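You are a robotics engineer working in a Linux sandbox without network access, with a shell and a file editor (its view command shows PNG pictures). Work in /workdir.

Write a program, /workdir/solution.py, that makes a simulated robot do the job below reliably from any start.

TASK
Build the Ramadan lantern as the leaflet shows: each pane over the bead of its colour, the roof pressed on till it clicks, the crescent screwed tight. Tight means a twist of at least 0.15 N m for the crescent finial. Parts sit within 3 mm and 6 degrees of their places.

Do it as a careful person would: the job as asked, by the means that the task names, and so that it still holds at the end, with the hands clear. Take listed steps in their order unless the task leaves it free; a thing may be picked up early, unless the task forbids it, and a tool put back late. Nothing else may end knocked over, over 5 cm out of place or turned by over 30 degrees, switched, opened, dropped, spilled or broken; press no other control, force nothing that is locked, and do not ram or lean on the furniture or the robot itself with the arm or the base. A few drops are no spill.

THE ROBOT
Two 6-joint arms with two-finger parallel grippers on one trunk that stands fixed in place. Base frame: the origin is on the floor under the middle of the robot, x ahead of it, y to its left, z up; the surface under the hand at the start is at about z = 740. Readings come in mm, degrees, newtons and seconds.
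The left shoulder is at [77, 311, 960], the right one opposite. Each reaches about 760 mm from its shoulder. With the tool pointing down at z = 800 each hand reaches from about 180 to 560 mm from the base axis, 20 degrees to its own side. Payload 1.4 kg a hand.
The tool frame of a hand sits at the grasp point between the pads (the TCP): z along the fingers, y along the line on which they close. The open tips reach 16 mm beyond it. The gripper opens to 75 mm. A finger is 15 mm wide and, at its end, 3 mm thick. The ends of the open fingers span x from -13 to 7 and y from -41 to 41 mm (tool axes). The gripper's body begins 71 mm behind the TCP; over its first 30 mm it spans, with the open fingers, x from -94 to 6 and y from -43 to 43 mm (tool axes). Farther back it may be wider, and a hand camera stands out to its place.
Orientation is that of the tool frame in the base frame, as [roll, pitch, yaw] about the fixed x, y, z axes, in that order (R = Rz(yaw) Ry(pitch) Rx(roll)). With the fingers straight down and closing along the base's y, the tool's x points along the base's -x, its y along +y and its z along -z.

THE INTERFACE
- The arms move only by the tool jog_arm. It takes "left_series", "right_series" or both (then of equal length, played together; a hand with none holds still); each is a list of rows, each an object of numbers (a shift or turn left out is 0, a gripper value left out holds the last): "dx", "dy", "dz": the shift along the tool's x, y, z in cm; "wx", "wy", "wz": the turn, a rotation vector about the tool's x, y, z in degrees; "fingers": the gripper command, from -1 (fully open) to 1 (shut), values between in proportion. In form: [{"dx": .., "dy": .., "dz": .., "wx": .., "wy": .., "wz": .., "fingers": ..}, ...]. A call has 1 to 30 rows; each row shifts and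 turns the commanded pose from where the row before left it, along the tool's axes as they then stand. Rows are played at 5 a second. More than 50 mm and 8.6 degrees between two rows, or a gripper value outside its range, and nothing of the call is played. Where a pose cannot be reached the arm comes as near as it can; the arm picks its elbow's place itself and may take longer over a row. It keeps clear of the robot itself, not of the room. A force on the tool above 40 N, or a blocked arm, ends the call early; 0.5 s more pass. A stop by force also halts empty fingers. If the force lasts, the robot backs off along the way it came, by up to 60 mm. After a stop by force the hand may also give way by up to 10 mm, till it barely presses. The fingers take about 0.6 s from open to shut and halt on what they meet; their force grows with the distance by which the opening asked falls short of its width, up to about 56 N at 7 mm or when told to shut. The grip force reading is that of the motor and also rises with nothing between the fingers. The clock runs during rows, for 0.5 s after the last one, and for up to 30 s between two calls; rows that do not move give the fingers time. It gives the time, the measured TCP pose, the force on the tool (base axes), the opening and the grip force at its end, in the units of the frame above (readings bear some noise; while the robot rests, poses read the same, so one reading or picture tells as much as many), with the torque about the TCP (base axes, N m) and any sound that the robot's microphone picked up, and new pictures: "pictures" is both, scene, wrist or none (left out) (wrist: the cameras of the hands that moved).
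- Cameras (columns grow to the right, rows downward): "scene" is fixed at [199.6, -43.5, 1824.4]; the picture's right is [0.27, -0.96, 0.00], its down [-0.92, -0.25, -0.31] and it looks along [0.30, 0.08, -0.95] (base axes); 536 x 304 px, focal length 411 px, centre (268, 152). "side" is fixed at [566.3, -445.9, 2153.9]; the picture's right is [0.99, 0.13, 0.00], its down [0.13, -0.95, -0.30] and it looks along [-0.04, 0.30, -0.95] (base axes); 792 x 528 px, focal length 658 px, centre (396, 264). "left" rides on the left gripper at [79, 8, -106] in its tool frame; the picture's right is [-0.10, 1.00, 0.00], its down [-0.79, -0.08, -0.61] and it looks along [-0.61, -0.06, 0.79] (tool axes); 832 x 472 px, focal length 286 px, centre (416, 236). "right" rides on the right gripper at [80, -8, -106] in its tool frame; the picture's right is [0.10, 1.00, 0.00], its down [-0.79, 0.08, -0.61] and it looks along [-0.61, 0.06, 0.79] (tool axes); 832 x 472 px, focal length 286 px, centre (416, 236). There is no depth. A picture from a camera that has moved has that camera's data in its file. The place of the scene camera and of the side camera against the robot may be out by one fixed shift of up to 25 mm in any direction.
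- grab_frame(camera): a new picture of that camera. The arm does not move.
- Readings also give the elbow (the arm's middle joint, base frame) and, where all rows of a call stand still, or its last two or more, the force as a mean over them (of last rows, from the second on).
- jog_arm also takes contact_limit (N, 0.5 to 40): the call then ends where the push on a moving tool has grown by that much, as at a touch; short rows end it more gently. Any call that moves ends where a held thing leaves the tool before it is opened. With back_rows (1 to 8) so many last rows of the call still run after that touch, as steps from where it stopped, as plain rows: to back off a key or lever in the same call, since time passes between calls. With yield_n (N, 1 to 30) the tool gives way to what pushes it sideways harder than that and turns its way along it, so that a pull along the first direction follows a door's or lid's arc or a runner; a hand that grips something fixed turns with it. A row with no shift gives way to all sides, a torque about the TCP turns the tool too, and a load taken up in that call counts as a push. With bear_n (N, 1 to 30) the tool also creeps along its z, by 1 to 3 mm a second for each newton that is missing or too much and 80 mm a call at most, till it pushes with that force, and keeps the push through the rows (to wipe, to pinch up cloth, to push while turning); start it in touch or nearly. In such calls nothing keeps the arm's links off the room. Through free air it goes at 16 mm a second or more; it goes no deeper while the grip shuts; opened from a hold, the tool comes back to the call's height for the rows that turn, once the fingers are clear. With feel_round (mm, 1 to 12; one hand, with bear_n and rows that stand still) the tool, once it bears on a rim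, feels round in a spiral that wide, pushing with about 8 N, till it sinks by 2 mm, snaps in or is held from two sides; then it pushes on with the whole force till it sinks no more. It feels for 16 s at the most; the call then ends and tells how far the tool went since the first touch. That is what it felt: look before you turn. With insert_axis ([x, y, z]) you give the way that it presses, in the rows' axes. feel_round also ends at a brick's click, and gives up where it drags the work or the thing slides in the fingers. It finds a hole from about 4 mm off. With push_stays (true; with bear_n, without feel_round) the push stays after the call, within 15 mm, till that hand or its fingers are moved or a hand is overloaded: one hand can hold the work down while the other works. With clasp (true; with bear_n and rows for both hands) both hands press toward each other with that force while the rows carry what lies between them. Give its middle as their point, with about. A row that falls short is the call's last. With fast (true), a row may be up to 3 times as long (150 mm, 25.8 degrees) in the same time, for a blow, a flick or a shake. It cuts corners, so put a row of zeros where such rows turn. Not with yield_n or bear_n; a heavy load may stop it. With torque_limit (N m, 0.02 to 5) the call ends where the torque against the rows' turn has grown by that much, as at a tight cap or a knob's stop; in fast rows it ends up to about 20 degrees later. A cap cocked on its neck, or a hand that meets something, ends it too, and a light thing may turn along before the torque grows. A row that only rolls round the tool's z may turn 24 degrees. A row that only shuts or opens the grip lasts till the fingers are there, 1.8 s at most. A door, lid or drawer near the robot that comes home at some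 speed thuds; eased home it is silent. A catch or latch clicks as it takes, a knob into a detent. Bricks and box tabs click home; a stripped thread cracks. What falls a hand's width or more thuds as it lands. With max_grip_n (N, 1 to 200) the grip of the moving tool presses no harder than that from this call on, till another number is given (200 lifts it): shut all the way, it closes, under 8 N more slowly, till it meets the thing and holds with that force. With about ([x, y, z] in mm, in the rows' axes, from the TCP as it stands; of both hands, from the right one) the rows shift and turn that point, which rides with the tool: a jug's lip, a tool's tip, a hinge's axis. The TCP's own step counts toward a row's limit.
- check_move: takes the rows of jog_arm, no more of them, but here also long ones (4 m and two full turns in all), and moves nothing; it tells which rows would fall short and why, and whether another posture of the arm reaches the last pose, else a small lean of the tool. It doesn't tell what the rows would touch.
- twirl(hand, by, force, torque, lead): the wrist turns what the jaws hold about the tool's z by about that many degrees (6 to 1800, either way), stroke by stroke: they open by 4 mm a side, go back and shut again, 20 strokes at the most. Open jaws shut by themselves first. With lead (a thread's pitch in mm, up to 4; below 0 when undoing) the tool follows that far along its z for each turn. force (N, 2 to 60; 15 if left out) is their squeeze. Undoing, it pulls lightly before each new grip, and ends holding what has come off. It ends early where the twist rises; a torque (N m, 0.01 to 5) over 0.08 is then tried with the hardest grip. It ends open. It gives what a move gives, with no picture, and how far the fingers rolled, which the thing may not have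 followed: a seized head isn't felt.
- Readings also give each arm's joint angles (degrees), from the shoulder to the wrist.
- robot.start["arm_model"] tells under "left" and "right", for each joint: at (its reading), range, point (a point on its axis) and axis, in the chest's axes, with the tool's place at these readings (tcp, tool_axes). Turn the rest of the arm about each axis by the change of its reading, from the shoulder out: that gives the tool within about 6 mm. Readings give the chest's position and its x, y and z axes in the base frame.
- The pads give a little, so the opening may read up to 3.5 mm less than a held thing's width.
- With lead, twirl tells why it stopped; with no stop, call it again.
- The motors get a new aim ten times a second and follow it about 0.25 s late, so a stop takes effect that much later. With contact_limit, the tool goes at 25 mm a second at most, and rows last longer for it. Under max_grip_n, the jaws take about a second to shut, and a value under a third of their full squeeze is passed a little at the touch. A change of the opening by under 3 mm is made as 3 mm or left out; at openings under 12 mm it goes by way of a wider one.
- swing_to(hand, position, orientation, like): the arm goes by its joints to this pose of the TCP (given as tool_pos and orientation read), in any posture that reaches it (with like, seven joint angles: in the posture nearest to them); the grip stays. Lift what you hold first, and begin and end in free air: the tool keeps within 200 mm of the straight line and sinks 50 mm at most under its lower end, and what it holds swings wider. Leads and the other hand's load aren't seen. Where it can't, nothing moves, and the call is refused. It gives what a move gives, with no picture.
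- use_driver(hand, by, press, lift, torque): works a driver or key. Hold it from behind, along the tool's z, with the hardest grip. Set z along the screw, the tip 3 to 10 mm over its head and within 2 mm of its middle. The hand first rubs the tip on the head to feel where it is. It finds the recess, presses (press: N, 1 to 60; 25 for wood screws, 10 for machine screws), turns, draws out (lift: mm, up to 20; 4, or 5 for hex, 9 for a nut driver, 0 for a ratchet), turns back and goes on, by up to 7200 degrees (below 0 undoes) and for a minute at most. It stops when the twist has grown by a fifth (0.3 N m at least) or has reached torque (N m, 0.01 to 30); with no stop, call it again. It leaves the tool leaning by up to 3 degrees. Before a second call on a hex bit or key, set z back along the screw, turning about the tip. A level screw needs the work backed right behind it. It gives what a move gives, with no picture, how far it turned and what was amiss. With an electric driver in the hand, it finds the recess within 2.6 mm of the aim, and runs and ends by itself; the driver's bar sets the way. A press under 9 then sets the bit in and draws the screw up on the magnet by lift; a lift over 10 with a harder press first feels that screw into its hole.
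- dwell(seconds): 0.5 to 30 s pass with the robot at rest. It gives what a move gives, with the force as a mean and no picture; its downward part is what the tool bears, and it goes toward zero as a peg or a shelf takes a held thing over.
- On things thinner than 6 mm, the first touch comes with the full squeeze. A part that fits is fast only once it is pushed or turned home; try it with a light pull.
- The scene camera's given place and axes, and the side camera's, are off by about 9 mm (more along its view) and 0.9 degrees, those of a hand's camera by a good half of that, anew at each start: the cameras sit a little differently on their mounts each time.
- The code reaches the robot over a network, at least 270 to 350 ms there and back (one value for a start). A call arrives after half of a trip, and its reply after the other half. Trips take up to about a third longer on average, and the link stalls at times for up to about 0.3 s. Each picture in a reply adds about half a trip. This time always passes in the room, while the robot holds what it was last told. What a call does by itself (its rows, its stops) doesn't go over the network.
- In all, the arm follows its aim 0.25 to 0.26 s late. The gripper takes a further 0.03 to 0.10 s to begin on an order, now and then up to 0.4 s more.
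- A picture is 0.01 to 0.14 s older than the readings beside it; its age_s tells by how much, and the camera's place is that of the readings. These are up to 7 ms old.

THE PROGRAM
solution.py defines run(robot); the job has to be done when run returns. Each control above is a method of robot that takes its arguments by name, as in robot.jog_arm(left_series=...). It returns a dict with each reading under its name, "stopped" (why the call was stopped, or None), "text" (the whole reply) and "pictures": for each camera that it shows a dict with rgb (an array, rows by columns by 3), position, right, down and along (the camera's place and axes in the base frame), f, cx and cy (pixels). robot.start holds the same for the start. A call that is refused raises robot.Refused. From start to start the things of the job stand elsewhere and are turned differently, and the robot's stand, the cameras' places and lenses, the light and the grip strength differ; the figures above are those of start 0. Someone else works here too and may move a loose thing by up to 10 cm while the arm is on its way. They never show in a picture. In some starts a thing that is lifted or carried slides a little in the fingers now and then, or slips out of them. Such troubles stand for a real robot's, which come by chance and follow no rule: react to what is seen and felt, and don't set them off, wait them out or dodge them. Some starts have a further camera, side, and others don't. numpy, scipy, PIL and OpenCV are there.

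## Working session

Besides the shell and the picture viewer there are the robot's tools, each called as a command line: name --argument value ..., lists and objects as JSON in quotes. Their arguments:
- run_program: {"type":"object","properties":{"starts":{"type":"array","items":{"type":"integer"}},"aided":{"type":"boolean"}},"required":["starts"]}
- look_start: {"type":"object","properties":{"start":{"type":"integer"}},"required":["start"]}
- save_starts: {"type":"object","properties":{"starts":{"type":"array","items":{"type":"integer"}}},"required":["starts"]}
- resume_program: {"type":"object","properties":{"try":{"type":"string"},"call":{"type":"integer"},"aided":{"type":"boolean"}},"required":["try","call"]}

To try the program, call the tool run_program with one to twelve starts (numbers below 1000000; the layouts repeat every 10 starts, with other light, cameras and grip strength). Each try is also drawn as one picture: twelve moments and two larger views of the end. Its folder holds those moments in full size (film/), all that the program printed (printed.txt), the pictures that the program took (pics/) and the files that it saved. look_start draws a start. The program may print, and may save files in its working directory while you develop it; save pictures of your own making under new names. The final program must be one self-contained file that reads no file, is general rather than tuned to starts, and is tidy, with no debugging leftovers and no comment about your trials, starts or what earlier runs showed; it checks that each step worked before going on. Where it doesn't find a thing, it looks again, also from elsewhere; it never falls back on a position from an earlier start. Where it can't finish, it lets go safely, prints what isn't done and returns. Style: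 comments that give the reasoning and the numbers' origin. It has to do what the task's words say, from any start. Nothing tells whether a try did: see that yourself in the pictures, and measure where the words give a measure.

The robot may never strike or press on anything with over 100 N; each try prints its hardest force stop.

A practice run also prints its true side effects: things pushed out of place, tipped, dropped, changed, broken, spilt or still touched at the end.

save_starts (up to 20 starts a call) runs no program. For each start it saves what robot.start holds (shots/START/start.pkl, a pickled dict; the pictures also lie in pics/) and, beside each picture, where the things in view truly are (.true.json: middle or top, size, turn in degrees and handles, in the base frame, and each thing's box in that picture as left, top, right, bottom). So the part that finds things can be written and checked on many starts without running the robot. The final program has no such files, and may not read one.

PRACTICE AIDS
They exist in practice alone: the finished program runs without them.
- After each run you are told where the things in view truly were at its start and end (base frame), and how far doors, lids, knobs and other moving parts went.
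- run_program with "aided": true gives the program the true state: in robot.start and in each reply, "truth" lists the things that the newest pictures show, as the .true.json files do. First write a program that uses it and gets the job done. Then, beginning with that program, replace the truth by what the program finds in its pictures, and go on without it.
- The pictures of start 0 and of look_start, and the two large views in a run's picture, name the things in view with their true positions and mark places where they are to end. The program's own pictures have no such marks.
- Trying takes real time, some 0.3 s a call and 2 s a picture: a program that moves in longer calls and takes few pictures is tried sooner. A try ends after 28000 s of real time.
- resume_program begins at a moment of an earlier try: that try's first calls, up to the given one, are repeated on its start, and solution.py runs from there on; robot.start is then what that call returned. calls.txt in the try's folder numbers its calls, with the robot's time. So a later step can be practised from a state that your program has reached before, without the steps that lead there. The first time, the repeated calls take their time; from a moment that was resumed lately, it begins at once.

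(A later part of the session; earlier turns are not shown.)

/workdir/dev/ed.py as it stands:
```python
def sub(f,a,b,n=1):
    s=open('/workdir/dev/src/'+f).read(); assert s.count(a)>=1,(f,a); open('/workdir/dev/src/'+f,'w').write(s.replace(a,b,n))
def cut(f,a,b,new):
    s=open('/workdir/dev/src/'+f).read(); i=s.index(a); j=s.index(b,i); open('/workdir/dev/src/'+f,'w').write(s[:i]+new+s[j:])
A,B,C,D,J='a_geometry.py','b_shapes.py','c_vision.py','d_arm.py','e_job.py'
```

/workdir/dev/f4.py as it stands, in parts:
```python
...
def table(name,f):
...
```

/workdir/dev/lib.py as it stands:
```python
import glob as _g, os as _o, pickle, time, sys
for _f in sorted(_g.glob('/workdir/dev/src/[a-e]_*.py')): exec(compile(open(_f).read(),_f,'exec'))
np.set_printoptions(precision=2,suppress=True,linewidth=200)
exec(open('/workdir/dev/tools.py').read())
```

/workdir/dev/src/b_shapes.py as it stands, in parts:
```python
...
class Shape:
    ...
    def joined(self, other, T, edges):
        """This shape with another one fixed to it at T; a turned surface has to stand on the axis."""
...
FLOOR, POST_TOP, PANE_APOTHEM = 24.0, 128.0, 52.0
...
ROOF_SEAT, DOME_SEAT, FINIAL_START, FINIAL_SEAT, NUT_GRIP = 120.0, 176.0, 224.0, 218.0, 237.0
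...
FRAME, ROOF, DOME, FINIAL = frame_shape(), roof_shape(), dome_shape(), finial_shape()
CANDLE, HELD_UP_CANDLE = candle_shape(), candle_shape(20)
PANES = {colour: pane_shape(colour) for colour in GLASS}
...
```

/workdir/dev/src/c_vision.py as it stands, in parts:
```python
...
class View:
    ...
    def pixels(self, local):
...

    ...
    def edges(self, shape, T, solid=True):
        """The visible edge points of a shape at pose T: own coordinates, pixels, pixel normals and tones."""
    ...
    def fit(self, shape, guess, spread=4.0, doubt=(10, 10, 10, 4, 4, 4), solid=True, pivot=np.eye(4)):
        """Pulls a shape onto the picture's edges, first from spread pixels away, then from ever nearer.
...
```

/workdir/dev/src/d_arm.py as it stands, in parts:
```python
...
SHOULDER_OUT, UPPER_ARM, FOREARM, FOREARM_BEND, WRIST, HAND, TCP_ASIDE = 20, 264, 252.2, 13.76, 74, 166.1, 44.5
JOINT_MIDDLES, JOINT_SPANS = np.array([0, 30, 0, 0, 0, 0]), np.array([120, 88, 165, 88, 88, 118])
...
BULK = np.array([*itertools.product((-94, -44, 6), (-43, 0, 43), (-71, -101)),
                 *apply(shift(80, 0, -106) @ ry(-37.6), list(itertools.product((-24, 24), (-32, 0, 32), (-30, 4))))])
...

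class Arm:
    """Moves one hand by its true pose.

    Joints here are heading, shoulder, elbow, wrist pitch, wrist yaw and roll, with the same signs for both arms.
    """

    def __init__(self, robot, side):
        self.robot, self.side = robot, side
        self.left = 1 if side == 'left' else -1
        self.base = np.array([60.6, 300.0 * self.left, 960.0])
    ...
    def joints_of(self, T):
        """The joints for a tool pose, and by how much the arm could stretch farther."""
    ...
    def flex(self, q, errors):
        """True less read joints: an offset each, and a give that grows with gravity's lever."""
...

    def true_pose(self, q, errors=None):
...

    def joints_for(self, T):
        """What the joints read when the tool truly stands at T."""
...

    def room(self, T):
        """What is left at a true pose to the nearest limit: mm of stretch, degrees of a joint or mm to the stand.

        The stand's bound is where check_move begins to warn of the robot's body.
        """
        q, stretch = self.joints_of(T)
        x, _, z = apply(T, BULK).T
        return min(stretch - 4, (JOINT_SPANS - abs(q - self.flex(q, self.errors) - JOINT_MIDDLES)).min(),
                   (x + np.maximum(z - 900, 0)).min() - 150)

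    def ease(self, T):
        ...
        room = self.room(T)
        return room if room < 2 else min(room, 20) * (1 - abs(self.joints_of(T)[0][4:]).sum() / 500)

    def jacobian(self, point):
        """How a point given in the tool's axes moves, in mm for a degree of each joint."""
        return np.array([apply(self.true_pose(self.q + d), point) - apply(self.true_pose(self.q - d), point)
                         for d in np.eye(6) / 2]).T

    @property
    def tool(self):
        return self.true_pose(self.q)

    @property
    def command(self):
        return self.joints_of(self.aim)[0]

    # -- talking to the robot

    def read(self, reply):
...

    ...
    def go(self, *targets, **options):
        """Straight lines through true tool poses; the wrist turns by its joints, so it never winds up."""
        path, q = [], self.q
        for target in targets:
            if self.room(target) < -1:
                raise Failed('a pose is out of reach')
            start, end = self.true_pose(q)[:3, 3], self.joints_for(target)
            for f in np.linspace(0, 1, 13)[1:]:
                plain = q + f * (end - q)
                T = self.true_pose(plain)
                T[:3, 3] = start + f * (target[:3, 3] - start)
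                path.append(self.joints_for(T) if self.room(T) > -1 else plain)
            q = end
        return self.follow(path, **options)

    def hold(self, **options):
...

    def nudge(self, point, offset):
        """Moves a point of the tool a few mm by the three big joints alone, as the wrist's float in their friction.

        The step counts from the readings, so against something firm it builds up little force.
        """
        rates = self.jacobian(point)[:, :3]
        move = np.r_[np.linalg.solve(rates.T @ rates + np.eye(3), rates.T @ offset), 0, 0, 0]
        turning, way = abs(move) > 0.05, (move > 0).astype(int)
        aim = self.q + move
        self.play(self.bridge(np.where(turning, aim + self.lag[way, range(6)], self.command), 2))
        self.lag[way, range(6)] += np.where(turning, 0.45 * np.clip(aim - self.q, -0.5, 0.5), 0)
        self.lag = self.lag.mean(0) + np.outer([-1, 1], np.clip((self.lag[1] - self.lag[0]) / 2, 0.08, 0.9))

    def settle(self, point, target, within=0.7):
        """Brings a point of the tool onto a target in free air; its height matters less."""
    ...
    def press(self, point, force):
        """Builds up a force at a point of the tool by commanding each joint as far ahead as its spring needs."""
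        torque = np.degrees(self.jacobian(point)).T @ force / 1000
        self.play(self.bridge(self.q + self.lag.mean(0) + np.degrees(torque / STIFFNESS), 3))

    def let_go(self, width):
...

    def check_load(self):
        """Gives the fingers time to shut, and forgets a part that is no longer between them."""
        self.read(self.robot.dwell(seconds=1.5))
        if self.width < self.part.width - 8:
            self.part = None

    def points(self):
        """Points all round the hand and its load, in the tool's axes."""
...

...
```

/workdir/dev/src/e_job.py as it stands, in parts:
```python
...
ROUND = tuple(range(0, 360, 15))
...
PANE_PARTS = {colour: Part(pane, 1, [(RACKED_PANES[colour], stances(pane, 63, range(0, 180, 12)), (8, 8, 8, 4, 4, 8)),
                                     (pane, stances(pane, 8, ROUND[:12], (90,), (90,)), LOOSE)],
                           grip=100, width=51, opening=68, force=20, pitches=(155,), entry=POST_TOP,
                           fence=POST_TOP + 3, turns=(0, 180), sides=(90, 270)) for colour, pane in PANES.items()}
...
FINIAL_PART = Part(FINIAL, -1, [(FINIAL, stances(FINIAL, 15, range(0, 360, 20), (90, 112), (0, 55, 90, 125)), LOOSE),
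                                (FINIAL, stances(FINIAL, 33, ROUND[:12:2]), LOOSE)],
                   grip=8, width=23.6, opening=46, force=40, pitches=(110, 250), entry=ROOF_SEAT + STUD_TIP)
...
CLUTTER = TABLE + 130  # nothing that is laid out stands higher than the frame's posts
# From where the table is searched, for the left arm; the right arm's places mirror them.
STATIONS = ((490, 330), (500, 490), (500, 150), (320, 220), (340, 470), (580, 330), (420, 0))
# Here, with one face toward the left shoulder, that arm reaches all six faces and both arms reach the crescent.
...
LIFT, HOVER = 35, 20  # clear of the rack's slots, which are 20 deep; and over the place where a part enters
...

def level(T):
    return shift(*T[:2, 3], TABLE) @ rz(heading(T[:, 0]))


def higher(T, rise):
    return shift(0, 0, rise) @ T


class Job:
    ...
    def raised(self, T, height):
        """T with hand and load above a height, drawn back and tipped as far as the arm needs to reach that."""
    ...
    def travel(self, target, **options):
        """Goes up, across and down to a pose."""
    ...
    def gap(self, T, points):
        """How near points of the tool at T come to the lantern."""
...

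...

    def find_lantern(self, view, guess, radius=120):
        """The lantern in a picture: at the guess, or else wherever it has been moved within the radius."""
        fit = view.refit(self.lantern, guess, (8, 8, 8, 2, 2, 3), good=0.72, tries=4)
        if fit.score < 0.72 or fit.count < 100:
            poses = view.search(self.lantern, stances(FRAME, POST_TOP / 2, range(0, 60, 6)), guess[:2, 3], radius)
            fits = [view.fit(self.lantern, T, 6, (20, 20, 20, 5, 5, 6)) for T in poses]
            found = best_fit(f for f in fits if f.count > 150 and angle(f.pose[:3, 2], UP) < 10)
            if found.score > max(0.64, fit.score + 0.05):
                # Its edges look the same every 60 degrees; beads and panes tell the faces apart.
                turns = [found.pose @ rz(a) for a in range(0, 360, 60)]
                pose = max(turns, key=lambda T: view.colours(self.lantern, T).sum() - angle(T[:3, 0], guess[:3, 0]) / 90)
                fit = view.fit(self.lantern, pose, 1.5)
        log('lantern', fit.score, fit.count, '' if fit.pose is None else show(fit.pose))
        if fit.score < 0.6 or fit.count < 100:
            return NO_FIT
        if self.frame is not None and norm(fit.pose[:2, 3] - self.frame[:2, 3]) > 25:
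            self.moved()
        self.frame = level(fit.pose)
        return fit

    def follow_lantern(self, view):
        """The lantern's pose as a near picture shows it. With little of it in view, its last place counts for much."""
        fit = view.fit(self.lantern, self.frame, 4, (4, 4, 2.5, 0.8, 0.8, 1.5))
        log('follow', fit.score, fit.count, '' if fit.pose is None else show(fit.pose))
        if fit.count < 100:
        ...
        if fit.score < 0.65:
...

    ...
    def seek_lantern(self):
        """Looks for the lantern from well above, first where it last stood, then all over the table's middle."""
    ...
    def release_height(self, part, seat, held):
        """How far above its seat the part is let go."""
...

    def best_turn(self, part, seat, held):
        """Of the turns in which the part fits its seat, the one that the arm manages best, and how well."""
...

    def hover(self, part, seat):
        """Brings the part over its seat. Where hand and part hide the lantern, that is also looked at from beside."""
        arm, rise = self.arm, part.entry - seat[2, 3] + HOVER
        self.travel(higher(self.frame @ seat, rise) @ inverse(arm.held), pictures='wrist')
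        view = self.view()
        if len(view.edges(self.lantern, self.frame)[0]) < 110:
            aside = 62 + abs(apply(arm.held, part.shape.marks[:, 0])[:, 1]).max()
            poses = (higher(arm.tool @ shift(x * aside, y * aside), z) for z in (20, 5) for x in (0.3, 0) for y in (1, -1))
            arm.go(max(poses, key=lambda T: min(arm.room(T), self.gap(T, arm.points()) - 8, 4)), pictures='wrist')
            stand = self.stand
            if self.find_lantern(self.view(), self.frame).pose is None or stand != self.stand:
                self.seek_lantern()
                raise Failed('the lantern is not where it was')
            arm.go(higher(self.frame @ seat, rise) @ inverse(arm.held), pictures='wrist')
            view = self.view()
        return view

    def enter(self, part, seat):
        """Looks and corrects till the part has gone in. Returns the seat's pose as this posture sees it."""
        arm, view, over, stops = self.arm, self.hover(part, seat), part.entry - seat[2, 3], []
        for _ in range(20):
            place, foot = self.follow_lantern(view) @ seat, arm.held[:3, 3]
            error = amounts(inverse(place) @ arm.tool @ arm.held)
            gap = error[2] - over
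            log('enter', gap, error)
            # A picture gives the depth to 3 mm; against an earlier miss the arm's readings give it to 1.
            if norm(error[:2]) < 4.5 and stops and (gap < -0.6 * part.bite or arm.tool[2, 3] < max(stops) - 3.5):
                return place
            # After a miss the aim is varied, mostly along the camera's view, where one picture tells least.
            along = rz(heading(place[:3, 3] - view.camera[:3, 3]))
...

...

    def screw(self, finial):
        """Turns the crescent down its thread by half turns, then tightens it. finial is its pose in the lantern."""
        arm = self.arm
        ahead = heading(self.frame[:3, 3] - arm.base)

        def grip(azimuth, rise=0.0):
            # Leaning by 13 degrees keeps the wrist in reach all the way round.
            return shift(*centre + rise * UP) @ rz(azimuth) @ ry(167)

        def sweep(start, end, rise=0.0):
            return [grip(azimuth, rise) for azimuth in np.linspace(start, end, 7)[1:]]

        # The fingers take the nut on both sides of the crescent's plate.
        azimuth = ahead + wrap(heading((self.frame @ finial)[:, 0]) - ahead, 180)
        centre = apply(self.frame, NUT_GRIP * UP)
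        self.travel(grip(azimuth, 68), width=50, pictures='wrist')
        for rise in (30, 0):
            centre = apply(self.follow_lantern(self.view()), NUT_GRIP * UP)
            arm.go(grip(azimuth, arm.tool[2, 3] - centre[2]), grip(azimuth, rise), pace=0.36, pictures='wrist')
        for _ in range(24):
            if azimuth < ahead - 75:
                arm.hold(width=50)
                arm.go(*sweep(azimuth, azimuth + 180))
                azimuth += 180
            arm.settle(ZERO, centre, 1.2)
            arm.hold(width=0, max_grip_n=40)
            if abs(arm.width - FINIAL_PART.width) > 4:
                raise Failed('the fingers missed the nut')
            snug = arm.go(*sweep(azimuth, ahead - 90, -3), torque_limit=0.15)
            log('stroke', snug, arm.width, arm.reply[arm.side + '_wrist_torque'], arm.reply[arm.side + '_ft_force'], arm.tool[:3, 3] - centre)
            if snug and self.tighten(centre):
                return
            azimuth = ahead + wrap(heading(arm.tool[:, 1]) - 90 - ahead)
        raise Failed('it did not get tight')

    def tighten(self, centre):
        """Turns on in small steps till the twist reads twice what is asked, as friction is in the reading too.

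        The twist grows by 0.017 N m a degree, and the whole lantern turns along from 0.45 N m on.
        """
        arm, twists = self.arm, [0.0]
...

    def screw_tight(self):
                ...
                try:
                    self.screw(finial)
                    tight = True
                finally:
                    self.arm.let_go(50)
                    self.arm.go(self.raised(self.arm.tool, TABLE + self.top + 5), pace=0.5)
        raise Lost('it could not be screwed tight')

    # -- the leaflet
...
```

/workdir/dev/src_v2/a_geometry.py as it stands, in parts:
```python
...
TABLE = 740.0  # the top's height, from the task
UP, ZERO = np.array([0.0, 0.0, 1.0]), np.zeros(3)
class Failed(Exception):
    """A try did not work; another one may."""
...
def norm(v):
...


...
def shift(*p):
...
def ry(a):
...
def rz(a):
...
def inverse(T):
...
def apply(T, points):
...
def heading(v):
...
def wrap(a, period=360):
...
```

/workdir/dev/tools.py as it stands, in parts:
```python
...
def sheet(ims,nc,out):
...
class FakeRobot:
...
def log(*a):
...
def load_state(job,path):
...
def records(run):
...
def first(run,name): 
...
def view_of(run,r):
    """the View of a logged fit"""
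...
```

```bash
cd /workdir/dev; cp -r src src_v3; python - <<'E'
from ed import *
# ---- arm
sub(D,'''        """What is left at a true pose to the nearest limit: mm of stretch, degrees of a joint or mm to the stand.

        The stand's bound is where check_move begins to warn of the robot's body.
        """
        q, stretch = self.joints_of(T)
        x, _, z = apply(T, BULK).T
        return min(stretch - 4, (JOINT_SPANS - abs(q - self.flex(q, self.errors) - JOINT_MIDDLES)).min(),
                   (x + np.maximum(z - 900, 0)).min() - 150)
''','''        """What is left at a true pose to the nearest limit: mm of stretch, degrees of a joint or mm to the stand."""
        q, stretch = self.joints_of(T)
        return min(stretch - 4, (JOINT_SPANS - abs(q - self.flex(q, self.errors) - JOINT_MIDDLES)).min(), off_stand(T))
''')
sub(D,'''class Arm:
''','''def off_stand(T):
    """How far the hand at T is ahead of the bound at which check_move begins to warn of the robot's body."""
    x, _, z = apply(T, BULK).T
    return (x + np.maximum(z - 900, 0)).min() - 150


class Arm:
''')
cut(D,'    def jacobian(self, point):','    @property\n    def tool','''    def jacobian(self, point, q):
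        """How a point given in the tool's axes moves, in mm for a degree of each joint."""
        return np.array([apply(self.true_pose(q + d), point) - apply(self.true_pose(q - d), point) for d in np.eye(6) / 2]).T

    def big_joints(self, point, offset, q):
        """The step of the three big joints that moves a point of the tool by an offset."""
        rates = self.jacobian(point, q)[:, :3]
        return np.r_[np.linalg.solve(rates.T @ rates + np.eye(3), rates.T @ offset), 0, 0, 0]

    def nearest(self, T):
        """The joint readings for a true pose. Where a joint cannot go that far, the TCP still keeps its place."""
        q, low, high = self.joints_for(T), JOINT_MIDDLES - JOINT_SPANS - 1.0, JOINT_MIDDLES + JOINT_SPANS + 1.0
        low[2] = FOREARM_BEND + 12  # short of the stretched elbow, where the arm's own solver falters
        if (np.clip(q, low, high) != q).any():
            for _ in range(5):
                q = np.clip(q, low, high)
                q += self.big_joints(ZERO, (T - self.true_pose(q))[:3, 3], q)
        return np.clip(q, low, high)

''')
cut(D,'        path, q = [], self.q\n        for target in targets:','        return self.follow(path, **options)','''        path, q, points = [], self.q, self.points()
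        for target in targets:
            if self.room(target) < -1:
                raise Failed('a pose is out of reach')
            start, end = self.true_pose(q), self.joints_for(target)
            lows = [apply(T, points)[:, 2].min() for T in (start, target)]
            for f in np.linspace(0, 1, 13)[1:-1]:
                T = self.true_pose(q + f * (end - q))
                T[:3, 3] = (start + f * (target - start))[:3, 3]
                # As the hand turns, none of its corners may dip or swing toward the stand.
                T[2, 3] += max(0, np.interp(f, (0, 1), lows) - apply(T, points)[:, 2].min())
                T[0, 3] += max(0, -1 - off_stand(T))
                path.append(self.nearest(T))
            path.append(end)
            q = end
''')
sub(D,'''        rates = self.jacobian(point)[:, :3]
        move = np.r_[np.linalg.solve(rates.T @ rates + np.eye(3), rates.T @ offset), 0, 0, 0]
''','''        move = self.big_joints(point, offset, self.q)
''')
sub(D,"np.degrees(self.jacobian(point)).T","np.degrees(self.jacobian(point, self.q)).T")
sub(D,'''        """Gives the fingers time to shut, and forgets a part that is no longer between them."""
        self.read(self.robot.dwell(seconds=1.5))
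        if self.width < self.part.width - 8:
            self.part = None
''','''        """Gives the fingers time to shut. If the part is gone they open again, as they may have caught it by a stud."""
        self.read(self.robot.dwell(seconds=1.5))
        if self.width < self.part.width - 8:
            self.let_go(self.part.opening)
''')
# ---- job
sub(J,"STATIONS = ((490, 330), (500, 490), (500, 150), (320, 220), (340, 470), (580, 330), (420, 0))",
"STATIONS = ((490, 330), (520, 400), (500, 150), (320, 220), (350, 380), (590, 300), (420, 0))")
sub(J,"# From where the table is searched, for the left arm; the right arm's places mirror them.\n",
"# Where the left arm looks for things; the right arm's places mirror them. The table stands between two walls,\n# so none of them takes the wrist farther out than the hands are at the start.\n")
sub(J,'''def level(T):
    return shift(*T[:2, 3], TABLE) @ rz(heading(T[:, 0]))


''','')
sub(J,'''    def find_lantern(self, view, guess, radius=120):''','''    def level(self, T):
        """A seen pose of the lantern stood upright on the table. Its top, where the work is, keeps its place."""
        return shift(*apply(T, self.top * UP)[:2], TABLE) @ rz(heading(T[:, 0]))

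    def find_lantern(self, view, guess, radius=120):''')
s=open('src/'+J).read(); s=s.replace('self.frame = level(','self.frame = self.level('); open('src/'+J,'w').write(s)
sub(J,"fit = view.fit(self.lantern, self.frame, 4, (4, 4, 2.5, 0.8, 0.8, 1.5))","fit = view.fit(self.lantern, self.frame, 4, (3.5, 3.5, 2.5, 0.8, 0.8, 1.5), pivot=shift(0, 0, self.top))")
cut(J,'    def hover(self, part, seat):','    def enter(self','''    def hover(self, part, seat):
        """Brings the part over its seat. Where hand and part hide the lantern, that is looked at from both sides first."""
        arm, rise = self.arm, part.entry - seat[2, 3] + HOVER
        self.travel(higher(self.frame @ seat, rise) @ inverse(arm.held), pictures='wrist')
        view, over, stand, tops = self.view(), arm.tool, self.stand, []
        if len(view.edges(self.lantern, self.frame)[0]) >= 110:
            return view

        def merit(offset):
            T = shift(*offset) @ over
            upper = view.edges(self.lantern, shift(*-offset) @ self.frame)[0][:, 2] > self.top - 110
            return upper.sum() - 0.6 * norm(offset) + 100 * min(0, arm.room(T) - 3, self.gap(T, arm.points()) - 12)

        for side in (0, 180):
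            turns = heading(over[:, 1]) + side + np.arange(-75, 76, 25)
            offset = max((apply(rz(a), [r, 0, z]) for a in turns for r in (40, 65, 90) for z in (3, 20)), key=merit)
            log('aside', merit(offset), offset)
            if merit(offset) > -50:
                arm.go(higher(over, 3), shift(*offset) @ over, pictures='wrist')
                if self.find_lantern(self.view(), self.frame).pose is not None:
                    tops.append(self.frame[:2, 3])
        if not tops or stand != self.stand or norm(tops[0] - tops[-1]) > 7:
            self.seek_lantern()
            raise Failed('the lantern is not where it was')
        self.frame = shift(*(tops[0] - tops[-1]) / 2) @ self.frame
        arm.go(higher(self.frame @ seat, rise) @ inverse(arm.held), pictures='wrist')
        return self.view()

''')
cut(J,'    def screw(self, finial):','    def tighten(self','''    def screw(self, finial):
        """Turns the crescent down its thread by half turns, then tightens it. finial is its pose in the lantern."""
        arm, centre, tilt = self.arm, apply(self.frame, NUT_GRIP * UP), 0
        ahead = heading(centre - arm.base)

        def grip(azimuth, rise=0.0):
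            # Leaning by 13 degrees keeps the wrist in reach all the way round; higher up it has to lean more.
            return shift(*centre + rise * UP) @ rz(ahead) @ ry(-tilt) @ rz(azimuth) @ ry(167 - 0.3 * max(rise, 0))

        def sweep(end, rise=0.0):
            start = wrap(heading(arm.tool[:, 1]) - 90 - ahead)
            return [grip(azimuth, rise) for azimuth in np.linspace(start, end, 7)[1:]]

        tilt = np.clip(4 - arm.room(grip(90)), 0, 8)  # far out, the pads have to take up a slant
        self.travel(grip(0, 68), width=50, pictures='wrist')
        for rise in (30, 0):
            centre = apply(self.follow_lantern(self.view()), NUT_GRIP * UP)
            arm.go(grip(0, arm.tool[2, 3] - centre[2]), grip(0, rise), pace=0.36, pictures='wrist')
        # The fingers take the nut on both sides of the crescent's plate.
        azimuth = wrap(heading((self.frame @ finial)[:, 0]) - ahead, 180)
        try:
            for _ in range(24):
                azimuth += 180 * (azimuth < -75)
                arm.hold(width=50)
                arm.go(*sweep(azimuth))
                arm.settle(ZERO, centre, 1.2)
                arm.hold(width=0, max_grip_n=40)
                if abs(arm.width - FINIAL_PART.width) > 4:
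                    raise Failed('the fingers missed the nut')
                snug = arm.go(*sweep(-90, -3), torque_limit=0.15)
                log('stroke', snug, arm.width, arm.reply[arm.side + '_wrist_torque'], arm.reply[arm.side + '_ft_force'], arm.tool[:3, 3] - centre)
                if snug and self.tighten(centre):
                    return
                azimuth = wrap(heading(arm.tool[:, 1]) - 90 - ahead)
            raise Failed('it did not get tight')
        finally:
            arm.let_go(50)
            arm.go(*sweep(0), grip(0, 68), pace=0.7)

''')
sub(J,'''                try:
                    self.screw(finial)
                    tight = True
                finally:
                    self.arm.let_go(50)
                    self.arm.go(self.raised(self.arm.tool, TABLE + self.top + 5), pace=0.5)
''','''                self.screw(finial)
                tight = True
''')
E
cat > g3.py <<'E'
# random travels between logged poses: path continuity, limits, lantern gap
from lib import *
rng=np.random.default_rng(0)
run='027_start127'; R=records(run); rep=[r for r in R if r['kind']=='call'][-1]['rep']
job=Job(FakeRobot(rep)); load_state(job,'/workdir/runs/%s/state_9.pkl'%run)
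Q=[r['q'] for r in R if r['kind']=='play' and r['side']=='right' and r['call']>323]
arm=job.arm=job.right; arm.part=FINIAL_PART; arm.held=inverse(shift(0,0,8)@ry(110))
P=[]
for pitch in (90,110,130,230,250):
  for a in ROUND:
    T=job.frame@shift(0,0,252+8)@rz(a)@ry(pitch)
    if arm.room(T)>2 and job.gap(T,BULK)>5: P.append((pitch,T))
print(len(P))
def follow(path,**o):
    global out; out=np.array([arm.q,*path])
arm.follow=follow
res=[];t=time.time()
for k in range(150):
    (p1,A),(p2,B)=P[rng.integers(len(P))],P[rng.integers(len(P))]
    if k%3==0: B=arm.true_pose(Q[rng.integers(len(Q))])
    elif p1!=p2: continue
    arm.held=inverse(shift(0,0,8)@ry(p1)); arm.q=arm.joints_for(A)
    try: job.travel(B)
    except Failed as e: print(k,e); continue
    Ts=[arm.true_pose(q) for q in out]; g=[job.gap(T,arm.points()) for T in Ts]
    res.append((k,min(g)-min(g[0],g[-1],15),np.argmin(g),min(arm.room(T) for T in Ts),np.abs(np.diff(out,2,axis=0))[[i for i in range(35) if i%12!=11]].max(),min(apply(T,arm.points())[:,2].min() for T in Ts[12:25])))
res=np.array(res); print(len(res),time.time()-t); print(res[np.argsort(res[:,1])[:6]]); print(res[np.argsort(res[:,3])[:4]]); print(res[np.argsort(-res[:,4])[:4]]); print(res[np.argsort(res[:,5])[:4]])
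E
python g3.py
```

```text
36
81 3.756185293197632
[[ 99.    -0.    35.     7.83   1.85 990.  ]
 [  0.     0.    36.    -0.99   7.38 990.  ]
 [  6.     0.    36.    -0.99   7.59 990.  ]
 [  3.     0.    36.     6.87   6.32 990.  ]
 [ 24.     0.    36.    20.45   2.36 990.  ]
 [ 21.     0.    36.    17.55   3.11 990.  ]]
[[ 75.     0.    36.    -0.99  10.59 990.  ]
 [ 33.     0.    36.    -0.99   8.33 990.  ]
 [ 96.     0.    36.    -0.99   8.33 990.  ]
 [  6.     0.    36.    -0.99   7.59 990.  ]]
[[ 75.     0.    36.    -0.99  10.59 990.  ]
 [ 63.     0.    36.    -0.99   9.25 990.  ]
 [ 33.     0.    36.    -0.99   8.33 990.  ]
 [ 96.     0.    36.    -0.99   8.33 990.  ]]
[[114.     6.     0.    12.11   4.62 990.  ]
 [ 77.     6.    36.     4.18   0.08 990.  ]
 [ 33.     0.    36.    -0.99   8.33 990.  ]
 [ 96.     0.    36.    -0.99   8.33 990.  ]]
```

```bash
cd /workdir/dev; python - <<'E'
from ed import *
sub(J,'''        self.travel(higher(self.frame @ seat, rise) @ inverse(arm.held), pictures='wrist')
        view, over, stand, tops = self.view(), arm.tool, self.stand, []
''','''        over, stand, tops = higher(self.frame @ seat, rise) @ inverse(arm.held), self.stand, []
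        self.travel(over, pictures='wrist')
        view = self.view()
''')
sub(J,"arm.go(higher(over, 3), shift(*offset) @ over, pictures='wrist')","arm.go(over, shift(*offset) @ over, pictures='wrist')")
E
cat > g4.py <<'E'
from lib import *
R=records('027_start120'); rep=[r for r in R if r['kind']=='call'][-1]['rep']
job=Job(FakeRobot(rep)); job.frame=shift(312,10,TABLE)@rz(38); part=PANE_PARTS['red']
job.lantern=FRAME.joined(CANDLE,shift(0,0,FLOOR),False)
for k in range(6): job.lantern=job.lantern.joined(PANES['red'],rz(60*k)@shift(0,PANE_APOTHEM,FLOOR),False)
for extra in (0,20,40):
  print('extra',extra)
  for arm in (job.left,job.right):
    job.arm=arm
    for pitch in (115,120,125,130,135,140,155,205,225,235,240,245):
        held=inverse(shift(0,0,100)@rz(90)@ry(pitch)); row=[]
        job.release_height=lambda *a: Job.release_height(job,*a)+extra
        for f in range(6):
            row.append(round(job.best_turn(part,rz(60*f)@shift(0,PANE_APOTHEM,FLOOR),held)[0]))
        print(' ',arm.side,pitch,round(job.release_height(part,shift(0,52,FLOOR),held)),row)
E
python g4.py
```

```text
extra 0
  left 115 19 [0, -53, 7, 7, 7, 12]
  left 120 20 [3, -46, 11, 11, 11, 13]
  left 125 21 [5, -40, 14, 14, 14, 14]
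  left 130 22 [4, -34, 16, 16, 16, 14]
  left 135 23 [4, -29, 16, 19, 16, 14]
  left 140 23 [4, -23, 16, 19, 17, 14]
  left 155 24 [20, -5, 16, 20, 17, 12]
  left 205 25 [-29, 3, 5, -59, 1, 13]
  left 225 24 [-51, -28, 7, -59, 2, 15]
  left 235 23 [-57, -31, 7, -60, 0, 15]
  left 240 24 [-59, -29, 1, -60, -2, 15]
  left 245 28 [-59, -25, -8, -60, -6, 14]
  right 115 19 [7, -57, 7, -14, 7, 7]
  right 120 20 [11, -57, 11, -9, 11, 11]
  right 125 21 [14, -54, 15, -5, 14, 14]
  right 130 22 [14, -54, 18, -2, 16, 16]
  right 135 23 [13, -43, 19, 0, 17, 19]
  right 140 23 [12, -35, 19, 2, 17, 19]
  right 155 24 [8, -5, 19, 3, 18, 19]
  right 205 25 [11, 0, -36, 5, -15, -44]
  right 225 24 [9, -32, -37, 2, -17, -46]
  right 235 23 [8, -31, -40, -1, -21, -48]
  right 240 24 [1, -29, -42, -4, -25, -50]
  right 245 28 [-8, -25, -45, -8, -29, -51]
extra 20
  left 115 39 [3, -53, 7, 7, 7, 12]
  left 120 40 [7, -46, 11, 11, 11, 13]
  left 125 41 [5, -40, 14, 14, 14, 14]
  left 130 42 [4, -34, 16, 18, 16, 14]
  left 135 43 [8, -29, 16, 19, 16, 14]
  left 140 43 [20, -23, 16, 20, 17, 14]
  left 155 44 [20, 13, 16, 20, 17, 12]
  left 205 45 [-29, 14, 5, -59, 1, 13]
  left 225 44 [-51, -19, 7, -59, 2, 15]
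  left 235 43 [-57, -31, 7, -60, 0, 15]
  left 240 44 [-59, -29, 1, -60, -2, 15]
  left 245 48 [-59, -25, -8, -60, -6, 15]
  right 115 39 [7, -57, 9, -14, 7, 7]
  right 120 40 [11, -51, 13, -9, 11, 11]
  right 125 41 [14, -54, 18, -5, 14, 14]
  right 130 42 [14, -54, 18, -2, 17, 18]
  right 135 43 [13, -43, 19, 0, 17, 19]
  right 140 43 [12, -35, 19, 2, 17, 19]
  right 155 44 [8, 13, 19, 3, 18, 19]
  right 205 45 [11, 0, -36, 5, -15, -44]
  right 225 44 [14, -19, -37, 2, -17, -46]
  right 235 43 [8, -31, -40, -1, -21, -48]
  right 240 44 [1, -29, -42, -4, -25, -50]
  right 245 48 [-8, -25, -45, -8, -29, -51]
extra 40
  left 115 59 [6, -46, 7, 7, 7, 12]
  left 120 60 [7, -46, 13, 13, 13, 13]
  left 125 61 [5, -40, 16, 16, 16, 14]
  left 130 62 [14, -34, 16, 20, 16, 14]
  left 135 63 [20, -29, 16, 20, 16, 14]
  left 140 63 [20, -16, 16, 20, 17, 14]
  left 155 64 [20, 15, 16, 20, 17, 12]
  left 205 65 [-29, 14, 5, -59, 1, 13]
  left 225 64 [-51, 1, 7, -59, 2, 15]
  left 235 63 [-57, -23, 7, -60, 0, 15]
  left 240 64 [-59, -29, 6, -60, -2, 15]
  left 245 68 [-59, -25, 4, -60, -6, 15]
  right 115 59 [7, -46, 11, -14, 7, 7]
  right 120 60 [13, -51, 16, -9, 13, 13]
  right 125 61 [14, -54, 18, -5, 16, 16]
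  right 130 62 [14, -46, 18, -2, 17, 19]
  right 135 63 [13, -32, 19, 0, 17, 19]
  right 140 63 [12, -16, 19, 2, 17, 19]
  right 155 64 [8, 17, 19, 3, 18, 19]
  right 205 65 [11, 0, -36, 5, -15, -44]
  right 225 64 [15, 1, -37, 2, -17, -46]
  right 235 63 [8, -23, -40, -1, -21, -48]
  right 240 64 [12, -29, -42, -4, -25, -50]
  right 245 68 [11, -25, -45, -8, -29, -51]
```

```bash
cd /workdir/dev; grep -h "spot candle" ../runs/027_start12[0125]/out.txt | head -20; python - <<'E'
from lib import *
ims=[]
for s in (120,121,122,125,127):
    run='027_start%d'%s; R=records(run); F=[r for r in R if r['kind']=='fit' and r['name']=='candle' and r['score']>.75]
    cs=sorted({r['call'] for r in F})
    for c in (cs[1],cs[3],cs[5]):
        r=max((r for r in F if r['call']==c),key=lambda r:r['score']); v=view_of(run,r)
        u=v.pixels(apply(inverse(v.camera)@r['pose'],[0,0,84])).astype(int)
        ims.append(cv2.resize(v.rgb[u[1]-40:u[1]+40,u[0]-40:u[0]+40],None,fx=3.5,fy=3.5,interpolation=cv2.INTER_CUBIC))
sheet(ims,6,'../pics/m.png')
E
```

```text
#24 spot candle 0.99 76 [444.7 321.4 752.8 | yaw 0.0 tilt 0.9]
#25 spot candle 0.99 76 [444.6 318.3 753.5 | yaw -0.0 tilt 0.5]
#26 spot candle 0.99 76 [445.1 318.2 752.9 | yaw -0.0 tilt 0.7]
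#27 spot candle 0.98 76 [444.7 318.2 752.1 | yaw 0.0 tilt 0.9]
#33 spot candle 0.91 76 [402.3 380.8 757.4 | yaw 0.0 tilt 1.0]
#34 spot candle 0.99 76 [403.9 383.3 756.5 | yaw -0.0 tilt 0.6]
#35 spot candle 0.98 76 [404.6 381.9 756.0 | yaw -0.0 tilt 0.6]
#36 spot candle 0.95 76 [404.5 381.2 754.1 | yaw -0.0 tilt 0.4]
#29 spot candle 0.96 76 [440.6 325.5 757.0 | yaw -0.0 tilt 1.4]
#30 spot candle 0.99 76 [440.7 322.3 755.4 | yaw -0.0 tilt 0.8]
#31 spot candle 0.99 76 [440.1 322.5 754.7 | yaw -0.0 tilt 0.8]
#32 spot candle 0.95 76 [440.0 323.9 752.9 | yaw 0.0 tilt 0.8]
#27 spot candle 0.92 76 [449.0 190.4 753.8 | yaw 0.0 tilt 0.8]
#28 spot candle 0.98 76 [449.4 185.7 754.7 | yaw 0.0 tilt 0.9]
#29 spot candle 0.97 76 [448.2 185.7 754.5 | yaw -0.0 tilt 0.7]
#30 spot candle 0.88 76 [447.5 187.4 753.6 | yaw 0.0 tilt 0.9]Traceback (most recent call last):
  File "<stdin>", line 6, in <module>
IndexError: list index out of range
```

```bash
cd /workdir/dev; python - <<'E'
from lib import *
ims=[]
for s in (120,121,122,123,125,127):
    run='027_start%d'%s; R=records(run); F=[r for r in R if r['kind']=='fit' and r['name']=='candle' and r['score']>.75]
    cs=sorted({r['call'] for r in F})
    for c in (cs[1],cs[3]):
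        r=max((r for r in F if r['call']==c),key=lambda r:r['score']); v=view_of(run,r)
        u=v.pixels(apply(inverse(v.camera)@r['pose'],[0,0,84])).astype(int)
        ims.append(cv2.resize(v.rgb[u[1]-40:u[1]+40,u[0]-40:u[0]+40],None,fx=3.5,fy=3.5,interpolation=cv2.INTER_CUBIC))
sheet(ims,6,'../pics/m.png')
E
```

```text
(no output)
```

View /workdir/pics/m.png

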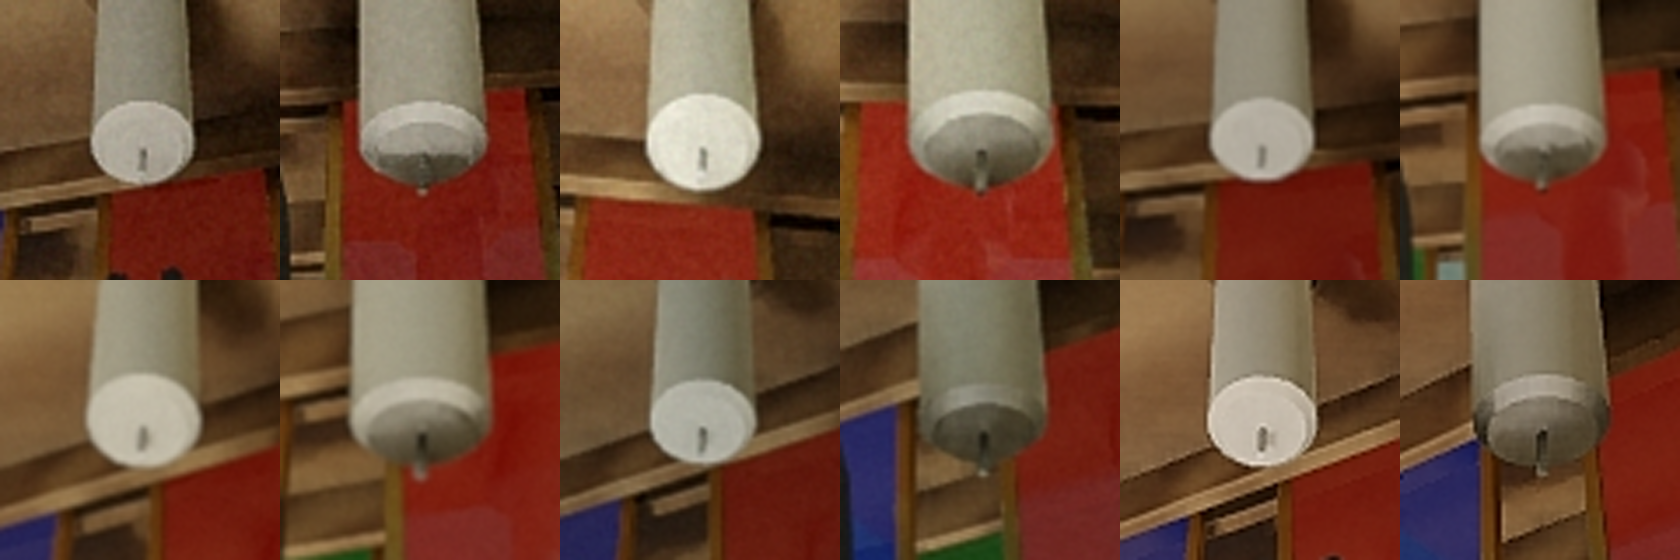

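```bash
cd /workdir/dev; python - <<'E'
from lib import *
for s in (120,121,122,123,125,127):
    R=records('027_start%d'%s); F=[r for r in R if r['kind']=='fit' and r['name']=='hand']
    print(s,[round(max(r['score'] for r in F if r['tag'][1]==side),2) for side in ('left','right')])
E
grep -h "inspect" ../runs/027_start12[0125]/out.txt | head -50 | cut -c1-110 | awk 'NR%1==0' | head -42
```

```text
120 [0.99, 0.98]
121 [1.0, 0.97]
122 [0.98, 0.98]
123 [0.96, 0.95]
125 [0.9, 0.93]
127 [0.96, 0.97]
#57 inspect 0.91 64 (1.0, array([-0.41,  0.11,  1.28, -0.17, -0.47,  0.  ]))
#89 inspect 0.82 54 (1.0, array([ 0.  , -0.19,  1.05, -0.28,  0.06,  0.29]))
#122 inspect 0.86 32 (1.0, array([-0.  , -0.35,  1.07, -0.27,  0.06,  0.54]))
#158 inspect 0.8 39 (1.0, array([ 0.  , -0.74, -0.55,  0.05,  0.05,  0.85]))
#185 inspect 0.92 38 (1.0, array([-0.  , -0.36,  1.05, -0.51,  0.03,  0.68]))
#219 inspect 0.93 35 (1.0, array([ 0.  , -0.43, -1.31,  0.75, -0.01, -0.51]))
#249 inspect 0.9 41 (1.0, array([-0.  ,  0.  ,  1.23,  0.36, -0.05, -1.04]))
#308 inspect 0.94 310 (0.64, array([ 0.01,  0.02, -0.02,  0.01,  0.  , -0.  ]))
#334 inspect 0.87 73 (0.53, array([ 0.64, -0.4 , -0.94,  0.26,  0.58,  0.04]))
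#368 inspect 0.85 108 (0.76, array([  0.74,  -0.5 ,   0.16,   0.32,  -0.09, -12.82]))
#369 inspect 0.84 108 (0.82, array([  -0.64,    0.84,    5.93,   -0.11,   -0.87, -179.08]))
#373 inspect 0.84 108 (0.76, array([-0.82,  0.64,  6.08, -0.4 ,  0.11,  0.71]))
#377 inspect 0.79 108 (0.76, array([-0.73,  0.23,  6.46, -0.38, -0.03,  3.38]))
#381 inspect 0.81 108 (0.76, array([-0.71,  0.56,  6.33, -0.39,  0.04,  1.83]))
#385 inspect 0.84 108 (0.76, array([  -0.56,    0.77,    6.23,    0.07,   -0.71, -179.8 ]))
#389 inspect 0.82 108 (0.76, array([  -0.56,    0.79,    6.1 ,   -0.3 ,   -0.62, -178.74]))
#68 inspect 0.94 64 (1.0, array([-0.49, -0.23,  1.75,  0.38, -0.42,  0.  ]))
#98 inspect 0.75 40 (0.67, array([-0.  , -0.19,  0.39, -0.04,  0.03,  0.91]))
#132 inspect 0.91 39 (1.0, array([-0.  , -0.96, -0.06, -0.36,  0.01,  0.2 ]))
#169 inspect 0.92 39 (1.0, array([ 0.  , -0.23,  1.09, -0.01,  0.  , -0.7 ]))
#202 inspect 0.8 39 (1.0, array([-0.  , -0.41, -0.87,  0.82,  0.01, -0.17]))
#234 inspect 0.75 41 (1.0, array([-0.  , -0.42, -0.56,  0.73, -0.01,  1.03]))
#274 inspect 0.61 34 (1.0, array([-0.  , -0.29,  0.3 , -0.06,  0.01,  0.87]))
#318 inspect 0.8 340 (0.62, array([-0.08,  0.15,  0.03,  0.13,  0.05,  0.07]))
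#350 inspect 0.85 72 (0.5, array([ 1.03, -0.23, -1.03,  0.03,  0.46, -0.  ]))
#383 inspect 0.71 108 (0.88, array([ 0.23, -0.41,  0.63,  0.37,  0.04, 11.89]))
#384 inspect 0.69 107 (0.94, array([  0.1 ,   0.53,   6.59,   0.32,   0.21, 145.47]))
#388 inspect 0.74 107 (0.76, array([ -0.01,   0.54,   7.22,   0.12,   0.85, 143.24]))
#392 inspect 0.71 108 (0.76, array([  0.49,   0.38,   6.31,   0.43,  -0.24, 145.11]))
#396 inspect 0.72 107 (0.82, array([  0.52,   0.41,   6.16,   0.44,   0.4 , 139.76]))
#400 inspect 0.74 108 (0.88, array([  0.29,   0.62,   6.85,   0.41,   0.44, 141.28]))
#404 inspect 0.71 107 (0.76, array([  0.49,   0.59,   6.5 ,   0.41,   0.31, 142.9 ]))
#57 inspect 0.88 64 (1.0, array([-0.39, -0.37,  1.49,  0.47, -0.45,  0.  ]))
#89 inspect 0.88 39 (0.73, array([-0.  , -0.6 , -1.22,  0.12,  0.  ,  0.85]))
#125 inspect 0.96 38 (1.0, array([-0.  , -0.36,  0.75, -0.74,  0.05,  0.68]))
#159 inspect 0.96 45 (1.0, array([ 0.  , -0.19,  0.96, -0.01, -0.03, -0.72]))
#186 inspect 0.81 38 (1.0, array([-0.  , -0.29, -1.17,  0.84,  0.05,  1.  ]))
#219 inspect 0.76 40 (1.0, array([ 0.  ,  0.29,  1.84, -0.34,  0.07,  1.45]))
#251 inspect 0.69 31 (1.0, array([-0.  , -0.43, -0.95,  0.78,  0.01,  0.54]))
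#287 inspect 0.89 328 (0.69, array([-0.12,  0.02,  0.07,  0.04,  0.04,  0.05]))
#317 inspect 0.89 73 (0.6, array([-0.16,  0.93, -0.94, -0.47, -0.29, -0.02]))
#352 inspect 0.75 107 (0.88, array([  0.19,  -0.9 ,   0.44,   0.25,  -0.61, 173.13]))
```

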